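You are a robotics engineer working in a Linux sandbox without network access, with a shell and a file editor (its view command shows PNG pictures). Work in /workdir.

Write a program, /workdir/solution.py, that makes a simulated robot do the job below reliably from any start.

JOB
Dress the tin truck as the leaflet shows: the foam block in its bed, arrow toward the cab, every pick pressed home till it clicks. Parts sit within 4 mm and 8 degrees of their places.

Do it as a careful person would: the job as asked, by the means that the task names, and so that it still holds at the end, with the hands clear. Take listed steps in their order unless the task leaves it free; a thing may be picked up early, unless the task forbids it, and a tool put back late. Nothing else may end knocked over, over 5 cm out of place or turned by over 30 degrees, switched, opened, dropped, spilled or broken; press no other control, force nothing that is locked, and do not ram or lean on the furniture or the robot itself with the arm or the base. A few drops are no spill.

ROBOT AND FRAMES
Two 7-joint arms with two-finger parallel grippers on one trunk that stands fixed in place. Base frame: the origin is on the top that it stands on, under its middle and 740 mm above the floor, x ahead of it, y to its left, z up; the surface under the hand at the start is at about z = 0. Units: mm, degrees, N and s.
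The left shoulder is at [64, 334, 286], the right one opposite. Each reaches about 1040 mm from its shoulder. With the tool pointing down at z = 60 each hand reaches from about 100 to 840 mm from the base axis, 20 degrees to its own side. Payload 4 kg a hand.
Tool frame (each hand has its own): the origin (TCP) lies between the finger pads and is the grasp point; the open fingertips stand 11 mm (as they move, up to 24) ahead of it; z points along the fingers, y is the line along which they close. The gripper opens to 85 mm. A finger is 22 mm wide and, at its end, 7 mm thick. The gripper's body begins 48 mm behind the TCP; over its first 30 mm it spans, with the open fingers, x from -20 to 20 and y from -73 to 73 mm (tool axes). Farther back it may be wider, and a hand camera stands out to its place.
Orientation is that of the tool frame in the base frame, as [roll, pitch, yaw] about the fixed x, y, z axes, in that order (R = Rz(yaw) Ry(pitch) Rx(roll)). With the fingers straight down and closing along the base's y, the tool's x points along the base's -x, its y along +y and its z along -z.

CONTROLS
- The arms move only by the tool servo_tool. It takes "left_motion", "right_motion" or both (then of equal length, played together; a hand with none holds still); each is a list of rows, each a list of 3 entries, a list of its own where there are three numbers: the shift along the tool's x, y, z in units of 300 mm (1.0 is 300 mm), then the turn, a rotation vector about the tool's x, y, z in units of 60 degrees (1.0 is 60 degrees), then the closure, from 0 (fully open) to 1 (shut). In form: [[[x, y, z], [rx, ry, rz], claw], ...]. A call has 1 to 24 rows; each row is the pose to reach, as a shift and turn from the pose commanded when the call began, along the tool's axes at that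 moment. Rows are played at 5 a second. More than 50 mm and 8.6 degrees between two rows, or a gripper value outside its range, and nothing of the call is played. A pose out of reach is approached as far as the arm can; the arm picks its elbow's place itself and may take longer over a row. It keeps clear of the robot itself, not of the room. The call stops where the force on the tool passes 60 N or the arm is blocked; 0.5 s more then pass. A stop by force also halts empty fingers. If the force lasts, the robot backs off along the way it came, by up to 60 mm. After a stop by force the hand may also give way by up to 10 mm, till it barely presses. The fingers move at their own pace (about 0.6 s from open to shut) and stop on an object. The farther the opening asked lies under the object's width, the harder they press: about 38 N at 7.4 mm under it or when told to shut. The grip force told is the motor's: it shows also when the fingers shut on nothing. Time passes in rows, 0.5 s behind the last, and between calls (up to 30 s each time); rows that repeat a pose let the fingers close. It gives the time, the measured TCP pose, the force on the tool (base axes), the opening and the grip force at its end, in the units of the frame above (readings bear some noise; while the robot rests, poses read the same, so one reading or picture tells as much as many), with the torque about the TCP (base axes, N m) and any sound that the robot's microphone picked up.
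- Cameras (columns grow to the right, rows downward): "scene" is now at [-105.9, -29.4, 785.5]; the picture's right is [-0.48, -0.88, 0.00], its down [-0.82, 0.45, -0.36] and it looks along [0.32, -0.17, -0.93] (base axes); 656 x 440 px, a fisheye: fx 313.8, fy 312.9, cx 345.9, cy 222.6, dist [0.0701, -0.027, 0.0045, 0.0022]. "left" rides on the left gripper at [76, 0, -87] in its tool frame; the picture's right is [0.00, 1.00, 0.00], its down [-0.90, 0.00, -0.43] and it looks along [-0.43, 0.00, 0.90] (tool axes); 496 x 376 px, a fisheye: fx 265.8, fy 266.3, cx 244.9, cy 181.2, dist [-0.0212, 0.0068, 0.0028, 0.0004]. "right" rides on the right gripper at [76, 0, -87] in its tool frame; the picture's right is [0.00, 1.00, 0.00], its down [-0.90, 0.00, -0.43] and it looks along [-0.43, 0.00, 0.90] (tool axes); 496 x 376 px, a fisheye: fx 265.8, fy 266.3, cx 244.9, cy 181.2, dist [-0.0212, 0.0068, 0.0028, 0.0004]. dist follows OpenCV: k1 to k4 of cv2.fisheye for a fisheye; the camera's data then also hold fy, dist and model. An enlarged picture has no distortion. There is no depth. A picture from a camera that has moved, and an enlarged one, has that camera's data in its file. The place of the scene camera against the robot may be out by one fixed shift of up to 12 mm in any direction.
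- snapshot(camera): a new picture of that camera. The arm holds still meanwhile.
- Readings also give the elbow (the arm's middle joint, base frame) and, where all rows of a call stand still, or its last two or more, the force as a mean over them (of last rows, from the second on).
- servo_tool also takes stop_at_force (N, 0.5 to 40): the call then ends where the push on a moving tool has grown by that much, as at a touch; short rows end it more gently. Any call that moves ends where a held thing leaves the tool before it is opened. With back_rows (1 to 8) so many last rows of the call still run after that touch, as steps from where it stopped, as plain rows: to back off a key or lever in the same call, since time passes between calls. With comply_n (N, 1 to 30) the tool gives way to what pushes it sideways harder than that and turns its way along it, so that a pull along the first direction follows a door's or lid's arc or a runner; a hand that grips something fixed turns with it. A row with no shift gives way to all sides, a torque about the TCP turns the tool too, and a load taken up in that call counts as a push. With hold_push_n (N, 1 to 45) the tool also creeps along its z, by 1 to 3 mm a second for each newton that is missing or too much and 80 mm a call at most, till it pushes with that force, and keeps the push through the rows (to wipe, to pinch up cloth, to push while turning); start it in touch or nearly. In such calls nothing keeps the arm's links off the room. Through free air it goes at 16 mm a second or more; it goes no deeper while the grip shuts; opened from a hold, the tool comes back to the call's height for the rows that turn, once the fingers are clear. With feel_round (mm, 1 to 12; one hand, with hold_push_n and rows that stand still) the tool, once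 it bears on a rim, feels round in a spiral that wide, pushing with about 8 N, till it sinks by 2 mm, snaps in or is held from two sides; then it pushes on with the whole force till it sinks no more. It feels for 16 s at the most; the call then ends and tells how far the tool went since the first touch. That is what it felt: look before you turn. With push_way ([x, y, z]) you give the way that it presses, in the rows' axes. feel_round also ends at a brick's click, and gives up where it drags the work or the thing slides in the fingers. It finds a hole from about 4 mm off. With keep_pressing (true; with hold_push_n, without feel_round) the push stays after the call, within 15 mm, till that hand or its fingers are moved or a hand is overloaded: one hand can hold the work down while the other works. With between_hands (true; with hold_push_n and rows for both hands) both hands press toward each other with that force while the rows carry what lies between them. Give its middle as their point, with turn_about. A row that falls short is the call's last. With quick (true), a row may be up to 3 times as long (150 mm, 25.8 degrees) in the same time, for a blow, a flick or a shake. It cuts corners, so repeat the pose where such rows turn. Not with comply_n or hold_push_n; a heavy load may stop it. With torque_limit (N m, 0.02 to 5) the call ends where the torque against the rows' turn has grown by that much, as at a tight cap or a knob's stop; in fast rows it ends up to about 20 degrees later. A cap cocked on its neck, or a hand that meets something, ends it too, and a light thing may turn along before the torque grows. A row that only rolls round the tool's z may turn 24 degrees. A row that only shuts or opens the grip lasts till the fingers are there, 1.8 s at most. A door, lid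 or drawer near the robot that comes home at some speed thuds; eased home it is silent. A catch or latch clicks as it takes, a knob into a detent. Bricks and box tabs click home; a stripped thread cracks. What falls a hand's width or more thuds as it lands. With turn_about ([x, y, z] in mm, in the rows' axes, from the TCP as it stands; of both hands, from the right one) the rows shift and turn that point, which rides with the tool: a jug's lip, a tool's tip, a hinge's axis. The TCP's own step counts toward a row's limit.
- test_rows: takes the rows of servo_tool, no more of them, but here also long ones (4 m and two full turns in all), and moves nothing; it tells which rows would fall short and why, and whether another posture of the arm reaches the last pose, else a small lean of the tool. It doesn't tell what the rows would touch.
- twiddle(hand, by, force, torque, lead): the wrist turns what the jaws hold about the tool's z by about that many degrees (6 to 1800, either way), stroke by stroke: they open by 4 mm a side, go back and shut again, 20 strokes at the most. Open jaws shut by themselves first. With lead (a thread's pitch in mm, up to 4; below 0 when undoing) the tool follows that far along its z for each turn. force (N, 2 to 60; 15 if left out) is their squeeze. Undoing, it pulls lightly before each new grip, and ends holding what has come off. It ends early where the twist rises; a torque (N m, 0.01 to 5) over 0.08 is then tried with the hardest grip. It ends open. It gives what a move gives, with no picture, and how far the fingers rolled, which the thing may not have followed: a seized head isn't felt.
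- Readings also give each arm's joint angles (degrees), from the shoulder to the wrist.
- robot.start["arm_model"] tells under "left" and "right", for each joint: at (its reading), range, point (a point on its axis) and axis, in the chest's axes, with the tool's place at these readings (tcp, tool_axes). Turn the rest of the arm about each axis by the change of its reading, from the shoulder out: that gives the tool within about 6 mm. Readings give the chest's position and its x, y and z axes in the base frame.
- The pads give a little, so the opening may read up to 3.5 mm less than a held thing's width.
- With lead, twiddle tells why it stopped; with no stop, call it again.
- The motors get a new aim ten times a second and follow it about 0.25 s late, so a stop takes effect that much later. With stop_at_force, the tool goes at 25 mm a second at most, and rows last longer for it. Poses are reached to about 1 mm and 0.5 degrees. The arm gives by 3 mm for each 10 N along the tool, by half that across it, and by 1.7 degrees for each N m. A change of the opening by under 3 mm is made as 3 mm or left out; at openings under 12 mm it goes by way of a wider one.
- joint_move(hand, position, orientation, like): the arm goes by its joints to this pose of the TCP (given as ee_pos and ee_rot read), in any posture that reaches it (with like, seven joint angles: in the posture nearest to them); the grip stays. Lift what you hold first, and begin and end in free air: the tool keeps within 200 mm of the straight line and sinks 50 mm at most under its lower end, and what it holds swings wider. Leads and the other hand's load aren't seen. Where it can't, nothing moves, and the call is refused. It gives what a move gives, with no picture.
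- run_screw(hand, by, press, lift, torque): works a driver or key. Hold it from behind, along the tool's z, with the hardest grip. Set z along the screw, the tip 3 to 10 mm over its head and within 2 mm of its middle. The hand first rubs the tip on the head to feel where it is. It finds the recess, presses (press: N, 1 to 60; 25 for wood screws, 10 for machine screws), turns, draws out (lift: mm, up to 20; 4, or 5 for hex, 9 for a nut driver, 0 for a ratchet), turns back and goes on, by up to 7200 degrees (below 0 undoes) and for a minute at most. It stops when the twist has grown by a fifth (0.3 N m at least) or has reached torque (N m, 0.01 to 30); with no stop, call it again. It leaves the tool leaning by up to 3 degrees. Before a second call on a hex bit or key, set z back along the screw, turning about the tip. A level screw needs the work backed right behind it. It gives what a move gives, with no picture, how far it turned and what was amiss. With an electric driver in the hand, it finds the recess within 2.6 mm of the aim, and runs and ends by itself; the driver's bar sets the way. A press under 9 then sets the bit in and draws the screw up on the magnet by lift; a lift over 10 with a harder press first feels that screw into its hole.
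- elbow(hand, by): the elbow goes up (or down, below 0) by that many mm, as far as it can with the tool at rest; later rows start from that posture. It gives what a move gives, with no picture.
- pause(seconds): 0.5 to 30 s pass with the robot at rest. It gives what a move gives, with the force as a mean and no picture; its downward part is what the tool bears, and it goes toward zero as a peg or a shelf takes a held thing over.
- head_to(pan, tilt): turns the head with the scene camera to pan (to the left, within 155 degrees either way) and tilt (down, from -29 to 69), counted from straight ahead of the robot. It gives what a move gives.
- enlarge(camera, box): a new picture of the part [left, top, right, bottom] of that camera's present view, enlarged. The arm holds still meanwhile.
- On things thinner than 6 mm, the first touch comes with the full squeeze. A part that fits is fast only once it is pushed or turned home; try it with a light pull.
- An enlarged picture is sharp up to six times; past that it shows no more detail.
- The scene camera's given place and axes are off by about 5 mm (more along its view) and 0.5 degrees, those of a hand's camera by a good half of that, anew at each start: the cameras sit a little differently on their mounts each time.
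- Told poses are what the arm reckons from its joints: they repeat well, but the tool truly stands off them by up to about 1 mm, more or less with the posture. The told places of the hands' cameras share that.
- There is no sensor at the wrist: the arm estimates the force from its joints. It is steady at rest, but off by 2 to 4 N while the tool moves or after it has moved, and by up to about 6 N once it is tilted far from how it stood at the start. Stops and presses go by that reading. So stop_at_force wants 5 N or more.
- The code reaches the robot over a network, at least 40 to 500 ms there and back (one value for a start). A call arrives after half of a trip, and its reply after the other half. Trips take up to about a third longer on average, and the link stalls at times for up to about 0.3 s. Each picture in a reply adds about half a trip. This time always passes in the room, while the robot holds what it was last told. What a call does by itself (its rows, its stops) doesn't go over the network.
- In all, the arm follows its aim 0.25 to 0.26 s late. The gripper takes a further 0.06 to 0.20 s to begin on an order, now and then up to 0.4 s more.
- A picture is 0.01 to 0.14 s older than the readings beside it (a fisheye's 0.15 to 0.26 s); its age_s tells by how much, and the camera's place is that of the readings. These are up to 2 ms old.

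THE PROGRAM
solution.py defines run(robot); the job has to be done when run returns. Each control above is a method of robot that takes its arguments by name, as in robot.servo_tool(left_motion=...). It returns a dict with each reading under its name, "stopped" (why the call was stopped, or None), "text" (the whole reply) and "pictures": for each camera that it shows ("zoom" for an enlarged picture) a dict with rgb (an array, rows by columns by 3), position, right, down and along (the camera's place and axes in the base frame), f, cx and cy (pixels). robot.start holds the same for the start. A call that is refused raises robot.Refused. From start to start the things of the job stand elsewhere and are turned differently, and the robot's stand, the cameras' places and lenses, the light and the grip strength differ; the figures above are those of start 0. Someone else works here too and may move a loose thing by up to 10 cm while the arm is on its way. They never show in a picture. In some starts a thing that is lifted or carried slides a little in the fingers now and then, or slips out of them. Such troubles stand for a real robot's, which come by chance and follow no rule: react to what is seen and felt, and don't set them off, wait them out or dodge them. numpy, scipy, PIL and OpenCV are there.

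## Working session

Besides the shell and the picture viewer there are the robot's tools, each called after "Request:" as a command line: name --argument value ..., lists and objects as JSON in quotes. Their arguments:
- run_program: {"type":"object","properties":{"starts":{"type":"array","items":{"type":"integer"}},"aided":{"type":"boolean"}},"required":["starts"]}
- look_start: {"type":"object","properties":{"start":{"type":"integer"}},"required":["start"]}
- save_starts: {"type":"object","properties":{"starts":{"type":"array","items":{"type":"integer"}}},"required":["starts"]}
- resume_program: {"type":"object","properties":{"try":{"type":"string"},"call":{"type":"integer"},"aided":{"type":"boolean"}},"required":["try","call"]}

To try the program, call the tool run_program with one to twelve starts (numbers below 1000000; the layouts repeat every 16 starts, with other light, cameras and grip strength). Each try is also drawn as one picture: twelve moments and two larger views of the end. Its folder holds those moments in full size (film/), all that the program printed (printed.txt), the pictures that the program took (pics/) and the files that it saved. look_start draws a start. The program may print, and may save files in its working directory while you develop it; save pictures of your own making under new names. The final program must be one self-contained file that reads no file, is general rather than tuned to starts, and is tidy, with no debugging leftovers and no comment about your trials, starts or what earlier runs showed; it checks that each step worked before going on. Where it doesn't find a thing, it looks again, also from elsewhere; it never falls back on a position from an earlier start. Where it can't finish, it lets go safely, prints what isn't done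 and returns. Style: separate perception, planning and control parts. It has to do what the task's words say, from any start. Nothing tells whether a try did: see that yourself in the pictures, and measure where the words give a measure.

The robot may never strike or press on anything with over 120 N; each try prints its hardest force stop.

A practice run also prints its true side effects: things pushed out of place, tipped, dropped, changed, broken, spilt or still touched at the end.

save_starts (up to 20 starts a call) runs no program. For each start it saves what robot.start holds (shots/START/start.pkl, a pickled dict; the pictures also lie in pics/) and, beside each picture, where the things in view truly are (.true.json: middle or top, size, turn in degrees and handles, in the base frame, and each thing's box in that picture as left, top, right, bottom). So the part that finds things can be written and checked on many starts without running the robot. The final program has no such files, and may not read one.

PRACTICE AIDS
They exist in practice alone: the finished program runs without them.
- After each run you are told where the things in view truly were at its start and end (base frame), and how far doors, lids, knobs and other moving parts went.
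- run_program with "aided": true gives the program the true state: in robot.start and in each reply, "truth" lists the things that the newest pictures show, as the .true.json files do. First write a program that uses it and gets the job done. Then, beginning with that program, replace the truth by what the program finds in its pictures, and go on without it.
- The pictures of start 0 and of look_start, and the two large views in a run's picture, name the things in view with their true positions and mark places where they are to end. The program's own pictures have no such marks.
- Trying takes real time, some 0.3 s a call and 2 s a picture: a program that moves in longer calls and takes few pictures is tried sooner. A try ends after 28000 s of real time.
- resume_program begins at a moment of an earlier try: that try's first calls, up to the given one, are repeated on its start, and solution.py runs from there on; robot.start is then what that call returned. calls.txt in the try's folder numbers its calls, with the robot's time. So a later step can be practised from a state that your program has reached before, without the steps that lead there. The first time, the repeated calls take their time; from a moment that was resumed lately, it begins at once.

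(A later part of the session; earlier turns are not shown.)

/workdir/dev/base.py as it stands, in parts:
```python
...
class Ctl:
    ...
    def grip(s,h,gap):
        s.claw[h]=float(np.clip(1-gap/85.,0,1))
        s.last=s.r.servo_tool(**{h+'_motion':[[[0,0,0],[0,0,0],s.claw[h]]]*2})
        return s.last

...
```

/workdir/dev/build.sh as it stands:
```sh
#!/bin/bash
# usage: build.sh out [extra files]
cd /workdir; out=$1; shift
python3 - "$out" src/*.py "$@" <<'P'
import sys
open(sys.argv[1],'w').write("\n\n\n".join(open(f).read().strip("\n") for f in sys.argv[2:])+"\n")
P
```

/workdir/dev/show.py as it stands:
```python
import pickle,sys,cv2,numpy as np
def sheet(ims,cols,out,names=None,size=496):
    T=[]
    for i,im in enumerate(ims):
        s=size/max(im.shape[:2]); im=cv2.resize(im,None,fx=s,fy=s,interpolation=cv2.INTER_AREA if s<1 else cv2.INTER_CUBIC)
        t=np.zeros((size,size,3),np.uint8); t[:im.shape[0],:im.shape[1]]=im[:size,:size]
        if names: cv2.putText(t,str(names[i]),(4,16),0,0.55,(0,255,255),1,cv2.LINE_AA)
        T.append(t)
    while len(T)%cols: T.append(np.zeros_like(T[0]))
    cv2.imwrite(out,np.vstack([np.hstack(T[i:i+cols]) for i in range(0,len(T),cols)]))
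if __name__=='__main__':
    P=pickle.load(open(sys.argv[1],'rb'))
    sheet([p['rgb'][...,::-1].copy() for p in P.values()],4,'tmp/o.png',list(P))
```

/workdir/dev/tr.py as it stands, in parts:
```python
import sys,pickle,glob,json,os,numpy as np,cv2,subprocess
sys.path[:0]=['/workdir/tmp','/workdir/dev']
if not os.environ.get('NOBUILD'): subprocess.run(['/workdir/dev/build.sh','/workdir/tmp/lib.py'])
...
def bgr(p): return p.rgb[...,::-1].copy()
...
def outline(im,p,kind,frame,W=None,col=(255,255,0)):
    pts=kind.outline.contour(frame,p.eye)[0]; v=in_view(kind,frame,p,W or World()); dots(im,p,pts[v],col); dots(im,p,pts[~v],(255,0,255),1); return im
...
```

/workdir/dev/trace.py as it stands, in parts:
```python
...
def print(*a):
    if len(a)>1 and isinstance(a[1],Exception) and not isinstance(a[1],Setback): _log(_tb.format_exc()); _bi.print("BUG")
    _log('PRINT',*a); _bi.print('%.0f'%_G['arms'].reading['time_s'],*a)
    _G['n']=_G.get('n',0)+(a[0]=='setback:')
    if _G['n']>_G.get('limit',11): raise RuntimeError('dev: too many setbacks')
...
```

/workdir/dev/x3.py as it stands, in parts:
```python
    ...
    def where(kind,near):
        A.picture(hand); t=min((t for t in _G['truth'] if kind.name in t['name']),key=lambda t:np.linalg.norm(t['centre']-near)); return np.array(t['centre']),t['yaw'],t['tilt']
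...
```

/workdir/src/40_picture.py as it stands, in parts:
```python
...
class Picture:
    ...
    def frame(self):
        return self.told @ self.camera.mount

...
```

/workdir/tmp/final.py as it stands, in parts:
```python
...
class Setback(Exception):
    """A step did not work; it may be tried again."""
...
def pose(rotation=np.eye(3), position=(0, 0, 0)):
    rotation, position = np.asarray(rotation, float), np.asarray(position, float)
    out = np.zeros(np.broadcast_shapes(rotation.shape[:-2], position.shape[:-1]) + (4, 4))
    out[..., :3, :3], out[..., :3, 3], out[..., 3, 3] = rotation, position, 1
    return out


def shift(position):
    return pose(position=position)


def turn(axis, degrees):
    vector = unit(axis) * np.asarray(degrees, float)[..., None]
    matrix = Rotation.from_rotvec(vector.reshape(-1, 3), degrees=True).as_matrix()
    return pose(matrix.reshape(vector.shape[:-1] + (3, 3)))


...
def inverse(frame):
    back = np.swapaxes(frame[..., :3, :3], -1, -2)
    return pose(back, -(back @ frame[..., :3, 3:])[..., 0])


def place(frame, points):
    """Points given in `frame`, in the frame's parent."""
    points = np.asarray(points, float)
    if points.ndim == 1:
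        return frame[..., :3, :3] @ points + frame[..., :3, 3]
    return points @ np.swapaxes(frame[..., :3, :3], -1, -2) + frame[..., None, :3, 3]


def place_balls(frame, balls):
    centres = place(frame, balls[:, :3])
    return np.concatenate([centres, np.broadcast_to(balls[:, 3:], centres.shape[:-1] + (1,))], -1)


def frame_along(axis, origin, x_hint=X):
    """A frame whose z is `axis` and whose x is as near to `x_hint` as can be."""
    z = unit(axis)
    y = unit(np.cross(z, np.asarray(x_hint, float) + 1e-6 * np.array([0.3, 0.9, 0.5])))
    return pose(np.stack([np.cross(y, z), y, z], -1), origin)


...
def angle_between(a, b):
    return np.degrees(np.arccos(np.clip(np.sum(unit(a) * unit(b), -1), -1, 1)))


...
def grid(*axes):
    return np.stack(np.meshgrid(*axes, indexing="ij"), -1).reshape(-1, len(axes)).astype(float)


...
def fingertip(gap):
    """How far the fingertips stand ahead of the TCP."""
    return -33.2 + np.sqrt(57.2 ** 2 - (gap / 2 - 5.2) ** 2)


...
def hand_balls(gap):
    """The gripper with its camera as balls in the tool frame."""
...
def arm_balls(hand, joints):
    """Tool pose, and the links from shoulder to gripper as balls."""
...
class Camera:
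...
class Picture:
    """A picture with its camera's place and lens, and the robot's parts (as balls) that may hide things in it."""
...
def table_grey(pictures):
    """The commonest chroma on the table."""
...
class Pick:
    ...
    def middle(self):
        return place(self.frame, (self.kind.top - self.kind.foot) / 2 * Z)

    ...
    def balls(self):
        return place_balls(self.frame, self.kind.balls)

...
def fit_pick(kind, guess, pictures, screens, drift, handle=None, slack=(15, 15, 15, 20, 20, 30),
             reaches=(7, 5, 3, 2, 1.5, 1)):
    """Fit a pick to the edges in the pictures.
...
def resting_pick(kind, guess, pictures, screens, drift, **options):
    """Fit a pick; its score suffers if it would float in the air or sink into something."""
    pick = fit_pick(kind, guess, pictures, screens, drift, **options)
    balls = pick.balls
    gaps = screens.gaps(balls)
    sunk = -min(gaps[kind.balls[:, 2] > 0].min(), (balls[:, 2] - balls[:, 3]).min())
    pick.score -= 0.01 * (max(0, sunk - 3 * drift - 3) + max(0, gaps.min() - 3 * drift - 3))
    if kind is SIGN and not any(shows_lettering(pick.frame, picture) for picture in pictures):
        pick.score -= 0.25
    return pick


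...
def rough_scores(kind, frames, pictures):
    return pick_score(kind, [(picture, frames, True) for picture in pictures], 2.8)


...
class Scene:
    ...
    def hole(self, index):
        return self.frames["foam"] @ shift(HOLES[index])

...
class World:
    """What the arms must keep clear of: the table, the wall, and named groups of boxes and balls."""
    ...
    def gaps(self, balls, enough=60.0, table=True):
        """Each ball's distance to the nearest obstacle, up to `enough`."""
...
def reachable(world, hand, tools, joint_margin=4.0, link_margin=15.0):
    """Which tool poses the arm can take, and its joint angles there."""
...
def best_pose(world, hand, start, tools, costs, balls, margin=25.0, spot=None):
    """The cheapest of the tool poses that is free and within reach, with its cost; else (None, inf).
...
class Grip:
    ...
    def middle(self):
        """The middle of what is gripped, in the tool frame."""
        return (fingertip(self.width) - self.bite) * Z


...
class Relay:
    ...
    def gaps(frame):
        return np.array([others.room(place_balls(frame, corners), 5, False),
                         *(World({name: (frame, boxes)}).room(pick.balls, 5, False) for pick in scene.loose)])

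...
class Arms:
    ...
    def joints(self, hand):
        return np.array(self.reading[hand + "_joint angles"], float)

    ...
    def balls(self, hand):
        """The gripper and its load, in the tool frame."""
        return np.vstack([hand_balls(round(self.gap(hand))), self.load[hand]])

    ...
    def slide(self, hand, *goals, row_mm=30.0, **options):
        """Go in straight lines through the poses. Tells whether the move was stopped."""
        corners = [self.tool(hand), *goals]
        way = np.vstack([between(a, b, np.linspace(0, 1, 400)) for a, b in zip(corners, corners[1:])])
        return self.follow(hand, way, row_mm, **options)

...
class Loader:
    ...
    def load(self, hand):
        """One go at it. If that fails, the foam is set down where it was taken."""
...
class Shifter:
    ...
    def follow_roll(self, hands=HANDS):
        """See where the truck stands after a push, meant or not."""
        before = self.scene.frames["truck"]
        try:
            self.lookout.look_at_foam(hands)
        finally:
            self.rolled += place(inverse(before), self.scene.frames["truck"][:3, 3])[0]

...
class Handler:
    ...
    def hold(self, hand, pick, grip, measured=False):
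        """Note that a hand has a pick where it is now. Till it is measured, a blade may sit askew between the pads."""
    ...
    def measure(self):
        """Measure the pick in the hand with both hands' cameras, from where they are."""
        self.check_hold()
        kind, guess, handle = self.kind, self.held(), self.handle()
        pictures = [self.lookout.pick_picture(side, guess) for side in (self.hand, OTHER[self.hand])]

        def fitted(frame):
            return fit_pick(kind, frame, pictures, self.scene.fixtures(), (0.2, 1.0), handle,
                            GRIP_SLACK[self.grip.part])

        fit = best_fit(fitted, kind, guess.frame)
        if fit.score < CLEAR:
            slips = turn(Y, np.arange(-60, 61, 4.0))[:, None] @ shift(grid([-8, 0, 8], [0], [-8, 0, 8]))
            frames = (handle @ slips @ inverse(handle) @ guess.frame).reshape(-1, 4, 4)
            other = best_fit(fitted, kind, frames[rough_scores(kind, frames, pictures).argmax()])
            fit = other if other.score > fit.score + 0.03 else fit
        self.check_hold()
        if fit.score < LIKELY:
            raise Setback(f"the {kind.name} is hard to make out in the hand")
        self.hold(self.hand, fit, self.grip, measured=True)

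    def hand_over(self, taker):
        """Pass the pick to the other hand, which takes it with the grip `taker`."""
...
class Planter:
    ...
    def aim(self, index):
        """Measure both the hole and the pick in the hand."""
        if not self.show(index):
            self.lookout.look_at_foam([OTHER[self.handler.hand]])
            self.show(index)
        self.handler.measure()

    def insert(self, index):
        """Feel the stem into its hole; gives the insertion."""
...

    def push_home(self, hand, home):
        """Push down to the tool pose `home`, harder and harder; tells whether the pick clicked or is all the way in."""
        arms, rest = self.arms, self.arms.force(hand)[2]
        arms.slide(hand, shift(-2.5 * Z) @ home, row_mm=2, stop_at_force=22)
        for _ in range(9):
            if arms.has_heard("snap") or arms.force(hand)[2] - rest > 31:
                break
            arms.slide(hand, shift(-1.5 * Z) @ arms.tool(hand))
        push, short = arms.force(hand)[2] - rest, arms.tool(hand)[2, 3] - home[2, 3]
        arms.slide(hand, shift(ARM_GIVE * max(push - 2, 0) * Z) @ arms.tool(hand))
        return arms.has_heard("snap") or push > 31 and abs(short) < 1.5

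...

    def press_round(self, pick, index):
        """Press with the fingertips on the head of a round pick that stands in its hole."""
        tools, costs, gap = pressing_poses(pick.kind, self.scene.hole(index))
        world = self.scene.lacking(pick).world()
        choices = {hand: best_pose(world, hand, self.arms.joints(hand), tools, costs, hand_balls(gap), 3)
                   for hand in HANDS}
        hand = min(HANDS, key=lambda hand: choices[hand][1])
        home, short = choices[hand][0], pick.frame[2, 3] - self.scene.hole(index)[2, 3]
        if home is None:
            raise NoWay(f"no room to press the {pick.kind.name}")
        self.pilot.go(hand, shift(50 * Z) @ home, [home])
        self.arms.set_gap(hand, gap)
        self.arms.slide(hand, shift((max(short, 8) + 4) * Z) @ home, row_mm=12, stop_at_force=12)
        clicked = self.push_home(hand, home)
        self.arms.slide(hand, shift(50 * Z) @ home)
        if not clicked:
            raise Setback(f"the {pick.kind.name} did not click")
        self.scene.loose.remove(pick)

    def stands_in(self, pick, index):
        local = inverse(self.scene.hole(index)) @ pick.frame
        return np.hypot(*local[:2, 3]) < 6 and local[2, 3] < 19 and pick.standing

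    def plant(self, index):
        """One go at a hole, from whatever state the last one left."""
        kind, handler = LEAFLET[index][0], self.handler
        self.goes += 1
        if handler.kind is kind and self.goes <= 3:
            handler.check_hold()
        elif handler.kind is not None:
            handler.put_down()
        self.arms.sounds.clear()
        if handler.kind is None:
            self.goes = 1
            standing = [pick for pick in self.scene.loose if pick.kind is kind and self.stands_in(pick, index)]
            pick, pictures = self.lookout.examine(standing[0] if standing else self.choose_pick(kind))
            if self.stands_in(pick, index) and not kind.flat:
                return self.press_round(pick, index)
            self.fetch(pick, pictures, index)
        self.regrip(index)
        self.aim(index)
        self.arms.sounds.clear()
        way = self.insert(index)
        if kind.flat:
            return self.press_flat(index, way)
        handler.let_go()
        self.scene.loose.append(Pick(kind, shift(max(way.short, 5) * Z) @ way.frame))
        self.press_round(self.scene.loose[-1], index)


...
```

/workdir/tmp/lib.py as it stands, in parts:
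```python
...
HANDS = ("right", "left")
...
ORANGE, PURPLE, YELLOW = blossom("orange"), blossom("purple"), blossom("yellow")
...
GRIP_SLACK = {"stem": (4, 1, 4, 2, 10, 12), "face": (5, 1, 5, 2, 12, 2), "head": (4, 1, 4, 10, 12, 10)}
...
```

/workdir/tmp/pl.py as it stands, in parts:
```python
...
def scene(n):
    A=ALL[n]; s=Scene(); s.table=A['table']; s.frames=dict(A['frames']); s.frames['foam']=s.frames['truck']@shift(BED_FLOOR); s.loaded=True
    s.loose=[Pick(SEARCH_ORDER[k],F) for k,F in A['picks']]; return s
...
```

```bash
cd /workdir; cat > tmp/e.py <<'E'
import sys
sys.path.insert(0,'/workdir/dev'); from ed import *
sub('76','''        choices = {hand: best_pose(world, hand, self.arms.joints(hand), tools, costs, hand_balls(gap), 3)
                   for hand in HANDS}
        hand = min(HANDS, key=lambda hand: choices[hand][1])
        home, short''','''        choices = {hand: best_pose(world, hand, self.arms.joints(hand), tools,
                                   np.where(reachable(world, hand, shift(50 * Z) @ tools)[0], costs, np.inf),
                                   hand_balls(gap), 3) for hand in HANDS}
        hand = min(HANDS, key=lambda hand: choices[hand][1])
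        home, short''')
sub('76','''    def push_home(self, hand, home):
        """Push down to the tool pose `home`, harder and harder; tells whether the pick clicked or is all the way in."""''',
'''    def push_home(self, hand, home, seen_in=False):
        """Push down to the tool pose `home`, harder and harder; tells whether the pick is home.

        It must click, unless it has been seen in its hole and is all the way in already.
        """''')
sub('76','''or push > 31 and abs(short) < 1.5''','''or seen_in and push > 31 and abs(short) < 1.5''')
sub('76','''    def press_round(self, pick, index):''','''    def press_round(self, pick, index, seen_in=False):''')
sub('76','''        clicked = self.push_home(hand, home)
        self.arms.slide(hand, shift(50 * Z) @ home)
        if not clicked:
''','''        clicked = self.push_home(hand, home, seen_in)
        self.arms.slide(hand, shift(50 * Z) @ home)
        if not clicked:
            self.shifter.follow_roll()
''')
sub('76','''return self.press_round(pick, index)''','''return self.press_round(pick, index, seen_in=True)''')
sub('76','''        local = inverse(self.scene.hole(index)) @ pick.frame
        return np.hypot(*local[:2, 3]) < 6 and local[2, 3] < 19 and pick.standing''',
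'''        collar, middle = place(inverse(self.scene.hole(index)), [pick.frame[:3, 3], pick.middle])
        return pick.standing and np.hypot(*middle[:2]) < 7 and collar[2] < 19''')
sub('44','''    sunk = -min(gaps[kind.balls[:, 2] > 0].min(), (balls[:, 2] - balls[:, 3]).min())''',
'''    exposed = (kind.balls[:, 2] > 0) | (not pick.standing)
    sunk = -min(gaps[exposed].min(), (balls[:, 2] - balls[:, 3]).min())''')
E
python tmp/e.py; cat dev/trace.py; cat dev/tr.py; ls runs/040_start101; cat src/40_picture.py | sed -n 1,80p
```

```text
# ---- development tracer (not part of the final program)
import pickle as _pk, time as _tm, os as _os, resource as _rs, traceback as _tb, builtins as _bi
_L=open('log.txt','w',buffering=1); _G=dict(depth=0,pics=[],calls=0,truth=[],arms=None,job=None)
np.set_printoptions(precision=1,suppress=True,linewidth=200)
def _log(*a):
    A=_G['arms']; _bi.print('%6.1f #%d p%d'%(A.reading['time_s'] if A else 0,_G['calls'],len(_G['pics'])-1),' '*_G['depth']+' '.join(map(str,a)),file=_L)
def print(*a):
    if len(a)>1 and isinstance(a[1],Exception) and not isinstance(a[1],Setback): _log(_tb.format_exc()); _bi.print("BUG")
    _log('PRINT',*a); _bi.print('%.0f'%_G['arms'].reading['time_s'],*a)
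    _G['n']=_G.get('n',0)+(a[0]=='setback:')
    if _G['n']>_G.get('limit',11): raise RuntimeError('dev: too many setbacks')
def _err(p):
    tt=[t for t in _G['truth'] if p.kind.name in t['name'] and 'size' in t]
    if not tt: return ''
    L={CREAM:77,PINK:82}.get(p.kind,p.kind.top+p.kind.foot); mid=place(p.frame,(L/2-p.kind.foot)*Z)
    t=min(tt,key=lambda t:np.linalg.norm(t['centre']-mid))
    return ' err%s dt%.0f(t%d)'%(mid-t['centre'],angle_between(p.frame[:3,2],Z)-t['tilt'],t['tilt'])+(' dyaw%.0f'%((yaw_of(p.frame)-t['yaw']+90)%180-90) if p.kind.flat else '')
def _fmt(v):
    if isinstance(v,Pick): return '<%s %s ax%s s%.2f sp%.1f%s>'%(v.kind.name,v.middle.round(),(v.frame[:3,2]*100).round().astype(int),v.score,v.spread,_err(v))
    if isinstance(v,Grip): return '<%s z%.0f lean%.0f bite%.1f op%d>'%(v.part,place(v.tool,(fingertip(v.width)-v.bite)*Z)[2],angle_between(-v.tool[:3,2],Z)*(1 if v.tool[2,0]<0 else -1),v.bite,v.opening)
    if isinstance(v,Taking): return '<%s %s c%.1f dep%s>'%(v.hand,_fmt(v.grip),v.cost,None if v.departure is None else v.departure[0].round())
    if isinstance(v,Insertion): return '<ins yaw%.0f short%d c%.1f>'%(yaw_of(v.frame),v.short,v.cost)
    if isinstance(v,Kind): return v.name
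    if isinstance(v,np.ndarray) and v.shape==(4,4): return '[%s z%s x%s]'%(v[:3,3],(v[:3,2]*100).round().astype(int),(v[:3,0]*100).round().astype(int))
    if isinstance(v,(list,tuple)): return '('+','.join(filter(None,map(_fmt,v[:13])))+')'
    if isinstance(v,(str,int,bool,np.bool_)) or v is None: return str(v)
    if isinstance(v,float): return '%.2f'%v
    if isinstance(v,np.ndarray) and v.size<5: return str(v)
    return ''
def _wrap(owner,name,enter=True):
    f=getattr(owner,name) if owner else globals()[name]
    def g(*a,**k):
        if enter: _log(name,*filter(None,map(_fmt,a)))
        _G['depth']+=1; t=_tm.process_time()
        try: r=f(*a,**k)
        except Exception as e: _G['depth']-=1; _log('!!',name,e); raise
        _G['depth']-=1
        if r is not None: _log('=',name,_fmt(r),'cpu%.0f'%(_tm.process_time()-t) if _tm.process_time()-t>3 else '')
        return r
    setattr(owner,name,g) if owner else globals().__setitem__(name,g)
_call=Arms.call; _MV=[]
def _c(self,control,**k):
    _G['arms']=self; h='left' if 'left_motion' in k or k.get('hand')=='left' else 'right'; j0,t0,T0=self.joints(h),self.reading['time_s'],self.tool(h)
    try: r=_call(self,control,**k)
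    except Setback as e: _log('  refused',h[0],j0.round(),np.round(k.get('like',0)),self.joints(OTHER[h]).round(),str(e)[22:200]); raise
    _G['calls']+=1
    if control=='servo_tool' and not r['stopped']:
        rows=k[h+'_motion']; d,a=apart(self.tool(h),T0@nudge(np.append(np.multiply(rows[-1][0],300),np.multiply(rows[-1][1],60))))
        if d>14 or a>3: _log('  short',h[0],'%.0f %.0f'%(d,a),self.joints(h).round(),self.joints(OTHER[h]).round(),' '.join(l for l in r['text'].split('\n') if not l.startswith(('left_','right_','time','chest','head')))[:300])
    if control in('servo_tool','elbow','joint_move'): _MV.append((control,h,j0,T0,k.get(h+'_motion'),self.joints(h),r['time_s']-t0,r['stopped'],_G['calls'],self.joints(OTHER[h])))
    for t in r.get('truth',[]):
        if 'size' in t: _G['truth']=[u for u in _G['truth'] if not(u['name']==t['name'] and (u['call']<_G['calls'] and (np.linalg.norm(np.subtract(u['centre'],t['centre']))<60 or _G['calls']-u['call']>0)))]+[dict(t,call=_G['calls'])]
    h='left' if 'left_motion' in k or k.get('hand')=='left' else 'right'
    if control=='joint_move' and (r['stopped'] or r.get('heard') or np.abs(self.joints(h)-k['like']).max()>6): _log(control,h,self.joints(h).round(),np.round(k['like']),r['stopped'],r.get('heard'))
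    if control=='servo_tool' and (r['stopped'] or r.get('heard') or 'stop_at_force' in k or len(k[h+'_motion'])==2 and not np.any(np.abs(k[h+'_motion'][0][0])>1e-6)):
        _log('  .',h[0],np.array(r[h+'_ee_pos']),'F',np.array(r[h+'_wrist_force']),'gap',r[h+'_finger_gap'],r[h+'_grasp_force'],(r['stopped'] or '').replace('the force on the tool changed by as much as was asked','FORCE').split(';')[0][:110]+(str(self.joints(h).round()) if 'blocked' in str(r['stopped']) else ''),r.get('heard') or '')
    return r
Arms.call=_c
_pic=Arms.picture
def _p(self,hand,box=None):
    p=_pic(self,hand,box); p.index=len(_G['pics'])
    _G['pics'].append(dict(hand=hand,told=p.told,focal=p.focal,middle=p.middle,lens=p.lens,balls=p.robot_balls.astype('f4'),mount=p.camera.mount,grey=p.camera.grey,call=_G['calls'],truth=list(_G['truth']),tools={h:self.tool(h) for h in HANDS}))
    return p
Arms.picture=_p
def _pack(p): return (SEARCH_ORDER.index(p.kind),p.frame,p.score,p.spread)
def _state(job):
    s=job.scene; P=job.planter.handler
    return dict(table=s.table,frames=dict(s.frames),loose=[_pack(p) for p in s.loose],home=list(s.home),loaded=s.loaded,call=_G['calls'],pic=len(_G['pics']),claw=dict(job.arms.claw),rolled=job.shifter.rolled,shoved=job.shifter.shoved,
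        cams={h:(c.mount,c.grey) for h,c in job.arms.cameras.items()},carrier=job.carrier,joints={h:job.arms.joints(h) for h in HANDS},held=None if P.hand is None else (P.hand,SEARCH_ORDER.index(P.kind),vars(P.grip)))
_ST=[]
def _save(): _pk.dump(dict(pics=_G['pics'],states=_ST,moves=_MV),open('t.pkl','wb'))
def _mark(owner,name):
    f=getattr(owner,name)
    def g(*a,**k):
        _ST.append(dict(_state(_G['job']),at=name)); _save(); return f(*a,**k)
    setattr(owner,name,g)
def _truthline(*names):
    _log('truth',[(t['name'][:9],t['centre'],t['yaw'],t['tilt']) for t in _G['truth'] if any(n in t['name'] for n in names)])
_ff=Lookout.follow_foam
def _f(self,hand):
    a=self.scene.frames['foam']; r=_ff(self,hand); b=self.scene.frames['foam']; _log('follow_foam',r,b[:3,3]-a[:3,3],'%.1f'%(yaw_of(b)-yaw_of(a)),b[:3,3]); _truthline('foam','tin truck'); return r
Lookout.follow_foam=_f
for _o,_ns in ((Job,'look_round load_foam plant'),(Lookout,'survey calibrate look_at_bed look_at_foam look_at_rack search examine look_aslant'),(Loader,'take lower measure_grip'),(Shifter,'roll shove drag'),(Handler,'take aim_again measure hand_over put_down'),(Planter,'make_room lay_aside show insert push_home press_round'),(Pilot,'park')):
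    for _n in _ns.split(): _wrap(_o,_n)
for _o,_n in ((Planter,'best_taking'),(Scene,'find'),(None,'calibrate'),(None,'fit_truck'),(Loader,'foam_in_view')): _wrap(_o,_n,False)
for _o,_n in ((Job,'plant'),(Job,'load_foam'),(Handler,'measure'),(Handler,'aim_again'),(Lookout,'examine'),(Planter,'insert'),(Planter,'fetch'),(Planter,'regrip'),(Job,'clear_away')): _mark(_o,_n)
_fp=fit_pick
def fit_pick(kind,guess,pictures,screens,drift,handle=None,*a,**k):
    r=_fp(kind,guess,pictures,screens,drift,handle,*a,**k)
    if handle is not None: st=inverse(handle)@r.frame@inverse(_G['job'].planter.handler.held().frame)@handle; _log('inhand',_fmt(r),st[:3,3],Rotation.from_matrix(st[:3,:3]).as_rotvec(degrees=True))
    return r
def _restore(job,S):
    s=job.scene; s.table,s.frames,s.loaded=S['table'],S['frames'],S['loaded']; s.loose=[Pick(SEARCH_ORDER[k],*r) for k,*r in S['loose']]; s.home={i:LEAFLET[i][0] for i in S['home']}
    job.carrier=S['carrier']; job.arms.claw=dict(S['claw'])
    for h,(m,g) in S['cams'].items(): job.arms.cameras[h].mount,job.arms.cameras[h].grey=m,g
    job.shifter.rolled=S.get('rolled',0.); job.shifter.shoved=S.get('shoved',False)
    if S['held']: h,g=S['held'][0],Grip(**S['held'][2]); job.planter.handler.hold(h,Pick(SEARCH_ORDER[S['held'][1]],job.arms.tool(h)@inverse(g.tool)),g)
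def _script(job): job.do()
def run(robot):
    if not all(h in robot.start['pictures'] for h in HANDS): robot.start=dict(robot.start,pictures={h:robot.snapshot(camera=h)['pictures'][h] for h in HANDS})
    job=_G['job']=Job(robot); _G['arms']=job.arms
    try: _script(job)
    except Exception: _log(_tb.format_exc()); _bi.print(_tb.format_exc()[-(40 if 'dev: too' in _tb.format_exc() else 500):])
    _ST.append(dict(_state(job),at='end')); _save()
    _bi.print('home',len(job.scene.home),'t %.0f cpu %.0f mem %d pics %d'%(job.arms.reading['time_s'],_tm.process_time(),_rs.getrusage(0).ru_maxrss/1e3,len(_G['pics'])))
import sys,pickle,glob,json,os,numpy as np,cv2,subprocess
sys.path[:0]=['/workdir/tmp','/workdir/dev']
if not os.environ.get('NOBUILD'): subprocess.run(['/workdir/dev/build.sh','/workdir/tmp/lib.py'])
from lib import *
import lib
from show import sheet
np.set_printoptions(precision=1,suppress=True,linewidth=200)
class Run:
    def __init__(s,n,run=None):
        s.dir=sorted(glob.glob(f'/workdir/runs/{run or "*"}_start{n}'))[-1]; D=pickle.load(open(s.dir+'/t.pkl','rb')); s.meta,s.states,s.moves=D['pics'],D['states'],D.get('moves')
        s.files=sorted(f for f in glob.glob(s.dir+'/pics/*.png') if not os.path.basename(f).startswith('000'))[-len(s.meta):] if not os.path.exists(s.dir+'/x') else None
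        s.files=sorted((f for f in glob.glob(s.dir+'/pics/*.png') if not os.path.basename(f).startswith('000')),key=lambda f:int(os.path.basename(f).split('_')[0]))
    def pic(s,i,final=True):
        m=s.meta[i]; p=Picture.__new__(Picture); p.rgb=cv2.imread(s.files[i])[...,::-1].copy()
        last=[q for q in s.meta if q['hand']==m['hand']][-1] if final else m
        p.camera=Camera(m['hand'],last['mount'],last['grey']); p.robot_balls=m['balls'].astype(float); p.told,p.focal,p.middle,p.lens=m['told'],m['focal'],m['middle'],m['lens']; p.size=np.array(p.rgb.shape[1::-1]); p.truth=m['truth']; p.tools=m['tools']; return p
    def state(s,call=None,pic=None,at=None):
        c=[S for S in s.states if (call is None or S['call']<=call) and (pic is None or S['pic']<=pic) and (at is None or S['at']==at)]; return c[-1]
def scene_of(S):
    s=Scene(); s.table,s.frames,s.loaded=S['table'],dict(S['frames']),S['loaded']; s.loose=[Pick(SEARCH_ORDER[k],*r) for k,*r in S['loose']]; s.home={i:LEAFLET[i][0] for i in S['home']}; return s
COL=dict(grey=(90,90,90),tin=(230,230,230),cream=(150,230,255),wood=(40,70,120),orange=(0,140,255),yellow=(0,255,255),red=(0,0,255),pink=(200,150,255),purple=(180,0,180),stem=(0,130,0),foam=(200,255,0))
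def paint(p): return (sum(p.map(c)[...,None]*np.array(v) for c,v in COL.items())*(1-p.map('black'))[...,None]).astype('u1')
def bgr(p): return p.rgb[...,::-1].copy()
def dots(im,p,pts,col=(0,255,255),r=1.3):
    for u in p.project(np.reshape(pts,(-1,3))):
        if np.abs(u).max()<3000: cv2.circle(im,tuple((u*16).round().astype(int).tolist()),int(r*16),col,-1,cv2.LINE_AA,4)
    return im
def outline(im,p,kind,frame,W=None,col=(255,255,0)):
    pts=kind.outline.contour(frame,p.eye)[0]; v=in_view(kind,frame,p,W or World()); dots(im,p,pts[v],col); dots(im,p,pts[~v],(255,0,255),1); return im
def line(im,p,a,b,col=(0,0,255)):
    u=p.project(np.linspace(a,b,12))
    if np.abs(u).max()<5000: cv2.polylines(im,[(u*16).round().astype(np.int32)],False,col,1,cv2.LINE_AA,4)
def boxes(im,p,F,B,col=(0,0,255)):
    for b in B:
        c=grid(b[:2],b[2:4],b[4:])
        for i in range(8):
            for k in (1,2,4):
                if not i&k: line(im,p,place(F,c[i]),place(F,c[i|k]),col)
    return im
def truth(p,name): return [t for t in p.truth if name in t['name']]
def held_of(S,p):
    h,k,g=S['held']; g=Grip(**g); return h,SEARCH_ORDER[k],g,p.tools[h]@inverse(g.tool)
def remeasure(R,i):
    """refit the in-hand measurement whose two pictures end at index i"""
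    S=[S for S in R.states if S['at']=='measure' and S['pic']==i-1][-1]; P=[R.pic(i-1),R.pic(i)]; h,kind,g,F=held_of(S,P[0]); sc=scene_of(S)
    handle=P[0].tools[h]@shift((fingertip(g.width)-g.bite)*Z)
    return P,kind,F,handle,sc
def remeasure(R,i):
    """the in-hand measurement whose two pictures end at index i"""
    S=[S for S in R.states if S['at']=='measure' and S['pic']==i-1][-1]; P=[R.pic(i-1),R.pic(i)]; h,kind,g,F=held_of(S,P[0]); sc=scene_of(S); T=P[0].tools[h]
    handle=frame_along(F[:3,2],place(T,g.middle),np.cross(T[:3,1],F[:3,2]))
    return P,kind,F,handle,sc,g
def terr(p,pic):
    tt=[t for t in pic.truth if p.kind.name in t['name']]
    L={CREAM:77,PINK:82}.get(p.kind,p.kind.top+p.kind.foot); mid=place(p.frame,(L/2-p.kind.foot)*Z)
    t=min(tt,key=lambda t:np.linalg.norm(t['centre']-mid)); return mid-t['centre'],t
calls.txt
film
film.png
pics
printed.txt
r.pkl
solution.py
# =============================================================================
# Perception: pictures
# =============================================================================

# Each colour is a stretch in the plane (log red/green, log green/blue), counted from the table's grey.
PALETTE = {
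    "grey": [(-0.08, -0.1), (0.0, 0.02)], "tin": [(0.0, 0.07), (0.02, 0.1)], "cream": [(0.02, 0.16), (0.06, 0.26)],
    "wood": [(0.14, 0.27), (0.23, 0.43)], "orange": [(0.31, 0.45), (0.6, 0.85)], "yellow": [(0.1, 0.72), (0.25, 1.6)],
    "red": [(0.42, 0.27), (1.1, 0.36)], "pink": [(0.42, -0.01), (0.7, -0.04)], "purple": [(0.2, -0.26), (0.55, -0.7)],
    "stem": [(-0.07, 0.31), (-0.13, 0.6)], "foam": [(-0.16, 0.27), (-0.18, 0.36)]}
CHROMA_LOW, CHROMA_STEP, CHROMA_CELLS = -0.9, 0.0125, 208


@functools.lru_cache(maxsize=None)
def colour_table():
    """For each colour, how surely each cell of the chroma plane belongs to it."""
    cells = grid(*[CHROMA_LOW + CHROMA_STEP * (np.arange(CHROMA_CELLS) + 0.5)] * 2)
    distances = []
    for a, b in map(np.array, PALETTE.values()):
        share = np.clip((cells - a) @ (b - a) / np.sum((b - a) ** 2), 0, 1)
        distances.append(np.linalg.norm(cells - a - share[:, None] * (b - a), axis=1))
    likelihood = np.exp((np.min(distances, 0) - distances) / 0.025)
    return dict(zip(PALETTE, (likelihood / likelihood.sum(0)).astype(np.float32)))


@dataclass(eq=False)
class Camera:
    name: str
    mount: np.ndarray = field(default_factory=lambda: np.eye(4))      # its true place, from its told one
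    grey: np.ndarray = field(default_factory=lambda: np.zeros(2))     # the chroma that it gives the table


class Picture:
    """A picture with its camera's place and lens, and the robot's parts (as balls) that may hide things in it."""

    def __init__(self, data, camera, robot_balls):
        self.rgb, self.camera, self.robot_balls = np.asarray(data["rgb"]), camera, robot_balls
        axes = Rotation.from_matrix(np.array([data["right"], data["down"], data["along"]], float).T).as_matrix()
        self.told = pose(axes, data["position"])
        self.focal = np.array([data["f"], data.get("fy", data["f"])], float)
        self.middle = np.array([data["cx"], data["cy"]], float)
        self.lens = np.array(data["dist"]) if data.get("model") == "fisheye" else None
        self.size = np.array(self.rgb.shape[1::-1])

    @property
    def frame(self):
        return self.told @ self.camera.mount

    @property
    def eye(self):
        return self.frame[:3, 3]

    def _lens_factor(self, angle):
        return np.polyval(np.append(self.lens[::-1], 1), angle * angle)

    def project(self, points, frame=None):
        frame = self.frame if frame is None else frame
        local = (points - frame[:3, 3]) @ frame[:3, :3]
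        if self.lens is None:
            scale = 1 / np.maximum(local[..., 2], 1e-3)
        else:
            off = np.maximum(np.hypot(local[..., 0], local[..., 1]), 1e-6)
            angle = np.arctan2(off, local[..., 2])
            scale = angle * self._lens_factor(angle) / off
        return local[..., :2] * scale[..., None] * self.focal + self.middle

    def rays(self, pixels):
        flat = (np.asarray(pixels, float) - self.middle) / self.focal
        if self.lens is None:
            depth = np.ones(flat.shape[:-1])
        else:
            angle = off = np.maximum(np.linalg.norm(flat, axis=-1), 1e-6)
            for _ in range(6):
                angle = off / self._lens_factor(angle)
            depth = off / np.tan(angle)
        return unit(np.concatenate([flat, depth[..., None]], -1)) @ self.frame[:3, :3].T

    def on_level(self, pixels, height):
        """Where the pixels' rays meet a level plane."""
        rays = self.rays(pixels)
```

```bash
cd /workdir; cat > tmp/a.py <<'E'
from tr import *
r=pickle.load(open('runs/040_start101/r.pkl','rb')); print(type(r), list(r)[:30] if isinstance(r,dict) else len(r))
print(json.load(open('runs/037_start101/pics/351_zoom.json')))
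E
export OMP_NUM_THREADS=1; PYTHONPATH=$PYTHONPATH:dev python tmp/a.py; grep -n "def showing_poses" -A22 src/52_views.py; grep -n "def table_grey" -A10 src/4*.py; ls runs/037_start101/pics | head -20
```

```text
<class 'dict'> ['start', 'r']
{'position': [365.2, -277.8, 360.9], 'right': [0.6586, -0.7525, 0.0049], 'down': [-0.4547, -0.3927, 0.7994], 'along': [-0.5996, -0.5287, -0.6008], 'f': 482.7, 'cx': 252.8, 'cy': 112.4, 'age_s': 0.214}
96:def showing_poses(world, table, kind, grip, frame):
97-    """Tool poses near an insertion that show the hand's camera both the hole and the stem, with their costs."""
98-    steps = np.arange(-135, 136, 22.5)
99-    shifts = grid(steps, steps, kind.foot + np.array([45, 70, 100, 130]))
100-    frames = shift(shifts) @ frame
101-    tools = frames @ grip.tool
102-    cameras, hole = tools @ CAMERA_MOUNT, frame[:3, 3]
103-    eyes, local = cameras[:, :3, 3], place(inverse(cameras), hole)
104-    ring = hole + 7 * directions_round([90], 60) + Z
105-    in_hand = World(balls={"hand": np.vstack([hand_balls(grip.width), place_balls(inverse(grip.tool), kind.balls)])})
106-    rays = unit(place(inverse(tools), ring) - CAMERA_MOUNT[:3, 3])
107-    blocked = (in_hand.depth(CAMERA_MOUNT[:3, 3], rays) < np.inf).mean(1) + hidden_share(world, eyes, ring)
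108-    outside = (np.abs(local[:, :2]) > local[:, 2:] * (0.9, 0.68)).any(1)
109-    stems = place(frames, np.outer([-kind.foot, -kind.foot / 2, 0], Z))
110-    return tools, (8 * np.minimum(3 * blocked + outside, 1) + 0.06 * angle_between(eyes - hole, Z)
111-                   + 0.008 * np.linalg.norm(shifts, axis=1) + backdrop_costs(world, table, kind, eyes, stems))
src/40_picture.py:151:def table_grey(pictures):
src/40_picture.py-152-    """The commonest chroma on the table."""
src/40_picture.py-153-    found = []
src/40_picture.py-154-    for picture in pictures:
src/40_picture.py-155-        pixels = grid(*(range(0, size, 6) for size in picture.size))
src/40_picture.py-156-        x, y, _ = picture.on_level(pixels, 0).T
src/40_picture.py-157-        inside = pixels[(x > 80) & (x < 520) & (y > -850) & (y < 350)].astype(int)
src/40_picture.py-158-        found.append(cv2.blur(picture.chroma(), (5, 5))[inside[:, 1], inside[:, 0]])
src/40_picture.py-159-    counts, *edges = np.histogram2d(*np.vstack(found).T, bins=[np.arange(-0.4, 0.5, 0.01)] * 2)
src/40_picture.py-160-    peak = np.unravel_index(cv2.GaussianBlur(counts, (0, 0), 1.5).argmax(), counts.shape)
src/40_picture.py-161-    return np.array([edge[index] + 0.005 for edge, index in zip(edges, peak)])
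000_left.json
000_left.png
000_right.json
000_right.png
000_scene.json
000_scene.png
005_left.json
005_left.png
006_zoom.json
006_zoom.png
009_left.json
009_left.png
010_zoom.json
010_zoom.png
014_left.json
014_left.png
015_zoom.json
015_zoom.png
028_right.json
028_right.png
```

```bash
cd /workdir; cat > tmp/a.py <<'E'
from tr import *
import inspect
r=pickle.load(open('runs/040_start101/r.pkl','rb')); R=r['r']
tools={h:pose(Rotation.from_euler('xyz',R[h+'_ee_rot'],degrees=True).as_matrix(),R[h+'_ee_pos']) for h in HANDS}
print(tools, R['left_finger_gap'])
def load(n,cam,balls=None):
    f=glob.glob(f'runs/037_start101/pics/{n:03d}_*.json')[0]; d=json.load(open(f)); d['rgb']=cv2.imread(f[:-5]+'.png')[...,::-1].copy()
    return Picture(d,cam,balls)
cams={h:Camera(h) for h in HANDS}
for h in HANDS:
    ns=[int(os.path.basename(f)[:3]) for f in sorted(glob.glob(f'runs/037_start101/pics/*_{h}.json'))][1:4]
    cams[h].grey=table_grey([load(n,cams[h]) for n in ns]); print(h,ns,cams[h].grey)
balls=np.vstack([np.vstack([arm_balls(h,np.array(R[h+'_joint angles']))[1],place_balls(tools[h],hand_balls(round(R[h+'_finger_gap'])))]) for h in HANDS])
P=[load(351,cams['left'],balls),load(352,cams['right'],balls)]
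kind=PURPLE; T=tools['left']; mid=place(T,(fingertip(45)-9)*Z); print(mid)
guess=shift(mid-kind.head*Z)
handle=frame_along(Z,mid,np.cross(T[:3,1],Z))
def fitted(frame): return fit_pick(kind,frame,P,World(),(0.7,1.0),handle,GRIP_SLACK['head'])
def show(f): print(f.middle,f.frame[:3,2]*100,'tilt %.0f s%.2f sp%.1f'%(angle_between(f.frame[:3,2],Z),f.score,f.spread))
f0=fitted(guess); show(f0)
import time; t=time.time()
slips = (turn(X,np.arange(-40,41,5.0))[:,None]@turn(Y, np.arange(-60, 61, 4.0))).reshape(-1,1,4,4) @ shift(grid([-8, 0, 8], [0], [-8, 0, 8]))
frames = (handle @ slips @ inverse(handle) @ guess).reshape(-1, 4, 4)
f1=fitted(frames[rough_scores(kind, frames, P).argmax()]); show(f1); print(time.time()-t)
ims=[outline(outline(bgr(p),p,kind,f0.frame,col=(0,0,255)),p,kind,f1.frame) for p in P]
cv2.imwrite('tmp/o.png',np.hstack([cv2.resize(i,(500,500)) for i in ims]))
E
export OMP_NUM_THREADS=1; PYTHONPATH=$PYTHONPATH:dev python tmp/a.py
```

```text
Traceback (most recent call last):
  File "/workdir/tmp/a.py", line 4, in <module>
    tools={h:pose(Rotation.from_euler('xyz',R[h+'_ee_rot'],degrees=True).as_matrix(),R[h+'_ee_pos']) for h in HANDS}
                                            ~^^^^^^^^^^^^^
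KeyError: 'right_ee_rot'
```

```bash
cd /workdir; sed -i "s/R=r\['r'\]/R={**r['start'],**r['r']}; print([k for k in R if k!='truth'])/" tmp/a.py; export OMP_NUM_THREADS=1; PYTHONPATH=$PYTHONPATH:dev python tmp/a.py; cat runs/040_start101/solution.py
```

```text
['stopped', 'text', 'time_s', 'left_ee_pos', 'left_ee_rot', 'left_wrist_force', 'left_wrist_torque', 'left_finger_gap', 'left_grasp_force', 'left_joint angles', 'left_elbow', 'right_ee_pos', 'right_ee_rot', 'right_wrist_force', 'right_wrist_torque', 'right_finger_gap', 'right_grasp_force', 'right_joint angles', 'right_elbow', 'chest position', 'chest axes', 'head pan, tilt', '4.60 times; it has an f, cx and cy of its own', 'arm_model', 'taken']
{'right': array([[   0.7,    0.7,   -0.3,  284.8],
       [   0.6,   -0.8,   -0.3, -348.9],
       [  -0.5,    0. ,   -0.9,  319.2],
       [   0. ,    0. ,    0. ,    1. ]]), 'left': array([[   0. ,    1. ,   -0.2,  319.2],
       [   0.4,   -0.2,   -0.9, -140.5],
       [  -0.9,   -0. ,   -0.4,  391.6],
       [   0. ,    0. ,    0. ,    1. ]])} 51.2
right [28, 31, 37] [0.  0.1]
left [5, 9, 14] [0.  0.1]
[ 317.2 -151.8  387.1]
[ 317.2 -151.8  374.6] [  0.   0. 100.] tilt 0 s0.25 sp10.7
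[ 330.3 -140.1  373.9] [-46.1 -80.   38.3] tilt 67 s0.30 sp12.1
0.17443633079528809
import pickle
def run(robot):
    out=dict(start={k:v for k,v in robot.start.items() if k!='pictures'})
    r=robot.snapshot(camera='left'); out['r']={k:v for k,v in r.items() if k!='pictures'}
    print([(t['name'][:8],t['centre'],t['tilt'],t['yaw']) for t in r.get('truth',[]) if 'size' in t and ('purple' in t['name'] or 'foam' in t['name'] or 'tin' in t['name'])])
    pickle.dump(out,open('r.pkl','wb'))
```

```bash
cd /workdir; sed -i "s/load(351,cams\['left'\],balls),load(352,cams\['right'\],balls)/load(351,cams['right'],balls),load(352,cams['left'],balls)/; s/T=tools\['left'\]/T=tools['right']/; s/; print(\[k for k in R if k!='truth'\])//; s/^print(tools.*/print(R['right_finger_gap'])/" tmp/a.py; export OMP_NUM_THREADS=1; PYTHONPATH=$PYTHONPATH:dev python tmp/a.py
```

```text
45.2
right [28, 31, 37] [0.  0.1]
left [5, 9, 14] [0.  0.1]
[ 280.6 -352.7  308.3]
[ 282.8 -354.3  297.3] [-16.1  13.2  97.8] tilt 12 s0.47 sp2.0
[ 283.9 -360.3  299.1] [-23.2  46.7  85.3] tilt 31 s0.74 sp1.8
0.16588354110717773
```

View /workdir/tmp/o.png

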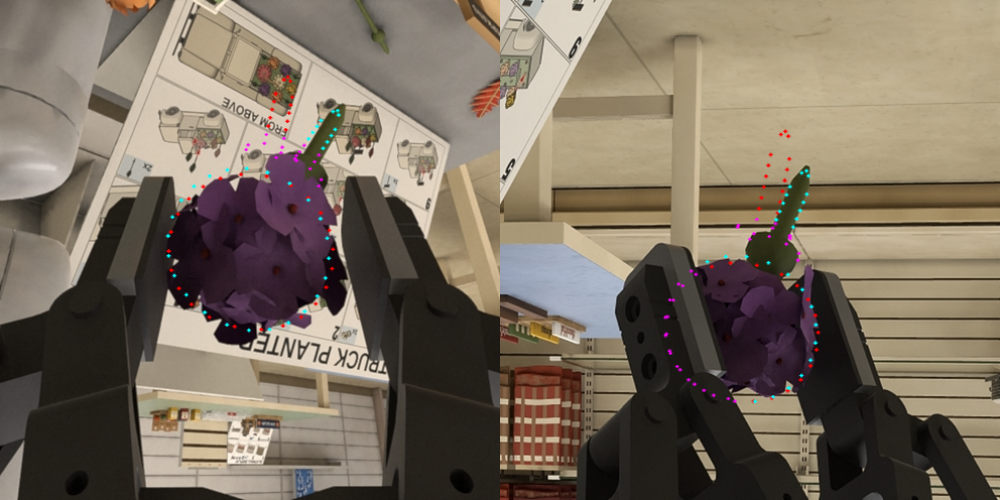

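```bash
cd /workdir; cat > tmp/e.py <<'E'
import sys
sys.path.insert(0,'/workdir/dev'); from ed import *
sub('74','''            slips = turn(Y, np.arange(-60, 61, 4.0))[:, None] @ shift(grid([-8, 0, 8], [0], [-8, 0, 8]))
''','''            sways = turn(X, np.arange(-40, 41, 5.0) if self.grip.part == "head" else np.zeros(1))[:, None, None]
            slips = sways @ turn(Y, np.arange(-60, 61, 4.0))[:, None] @ shift(grid([-8, 0, 8], [0], [-8, 0, 8]))
''')
sub('74','''        self.hold(self.hand, fit, self.grip, measured=True)
''','''        self.hold(self.hand, fit, self.grip, measured=True)
        return fit
''')
sub('76','''        self.handler.measure()
''','''        if self.handler.measure().spread > 5:
            raise Setback(f"the stem of the {self.handler.kind.name} does not show well enough")
''')
E
python tmp/e.py; dev/build.sh tmp/final.py; python tmp/lint.py; dev/build.sh solution.py dev/trace.py
```

```text
(no output)
```

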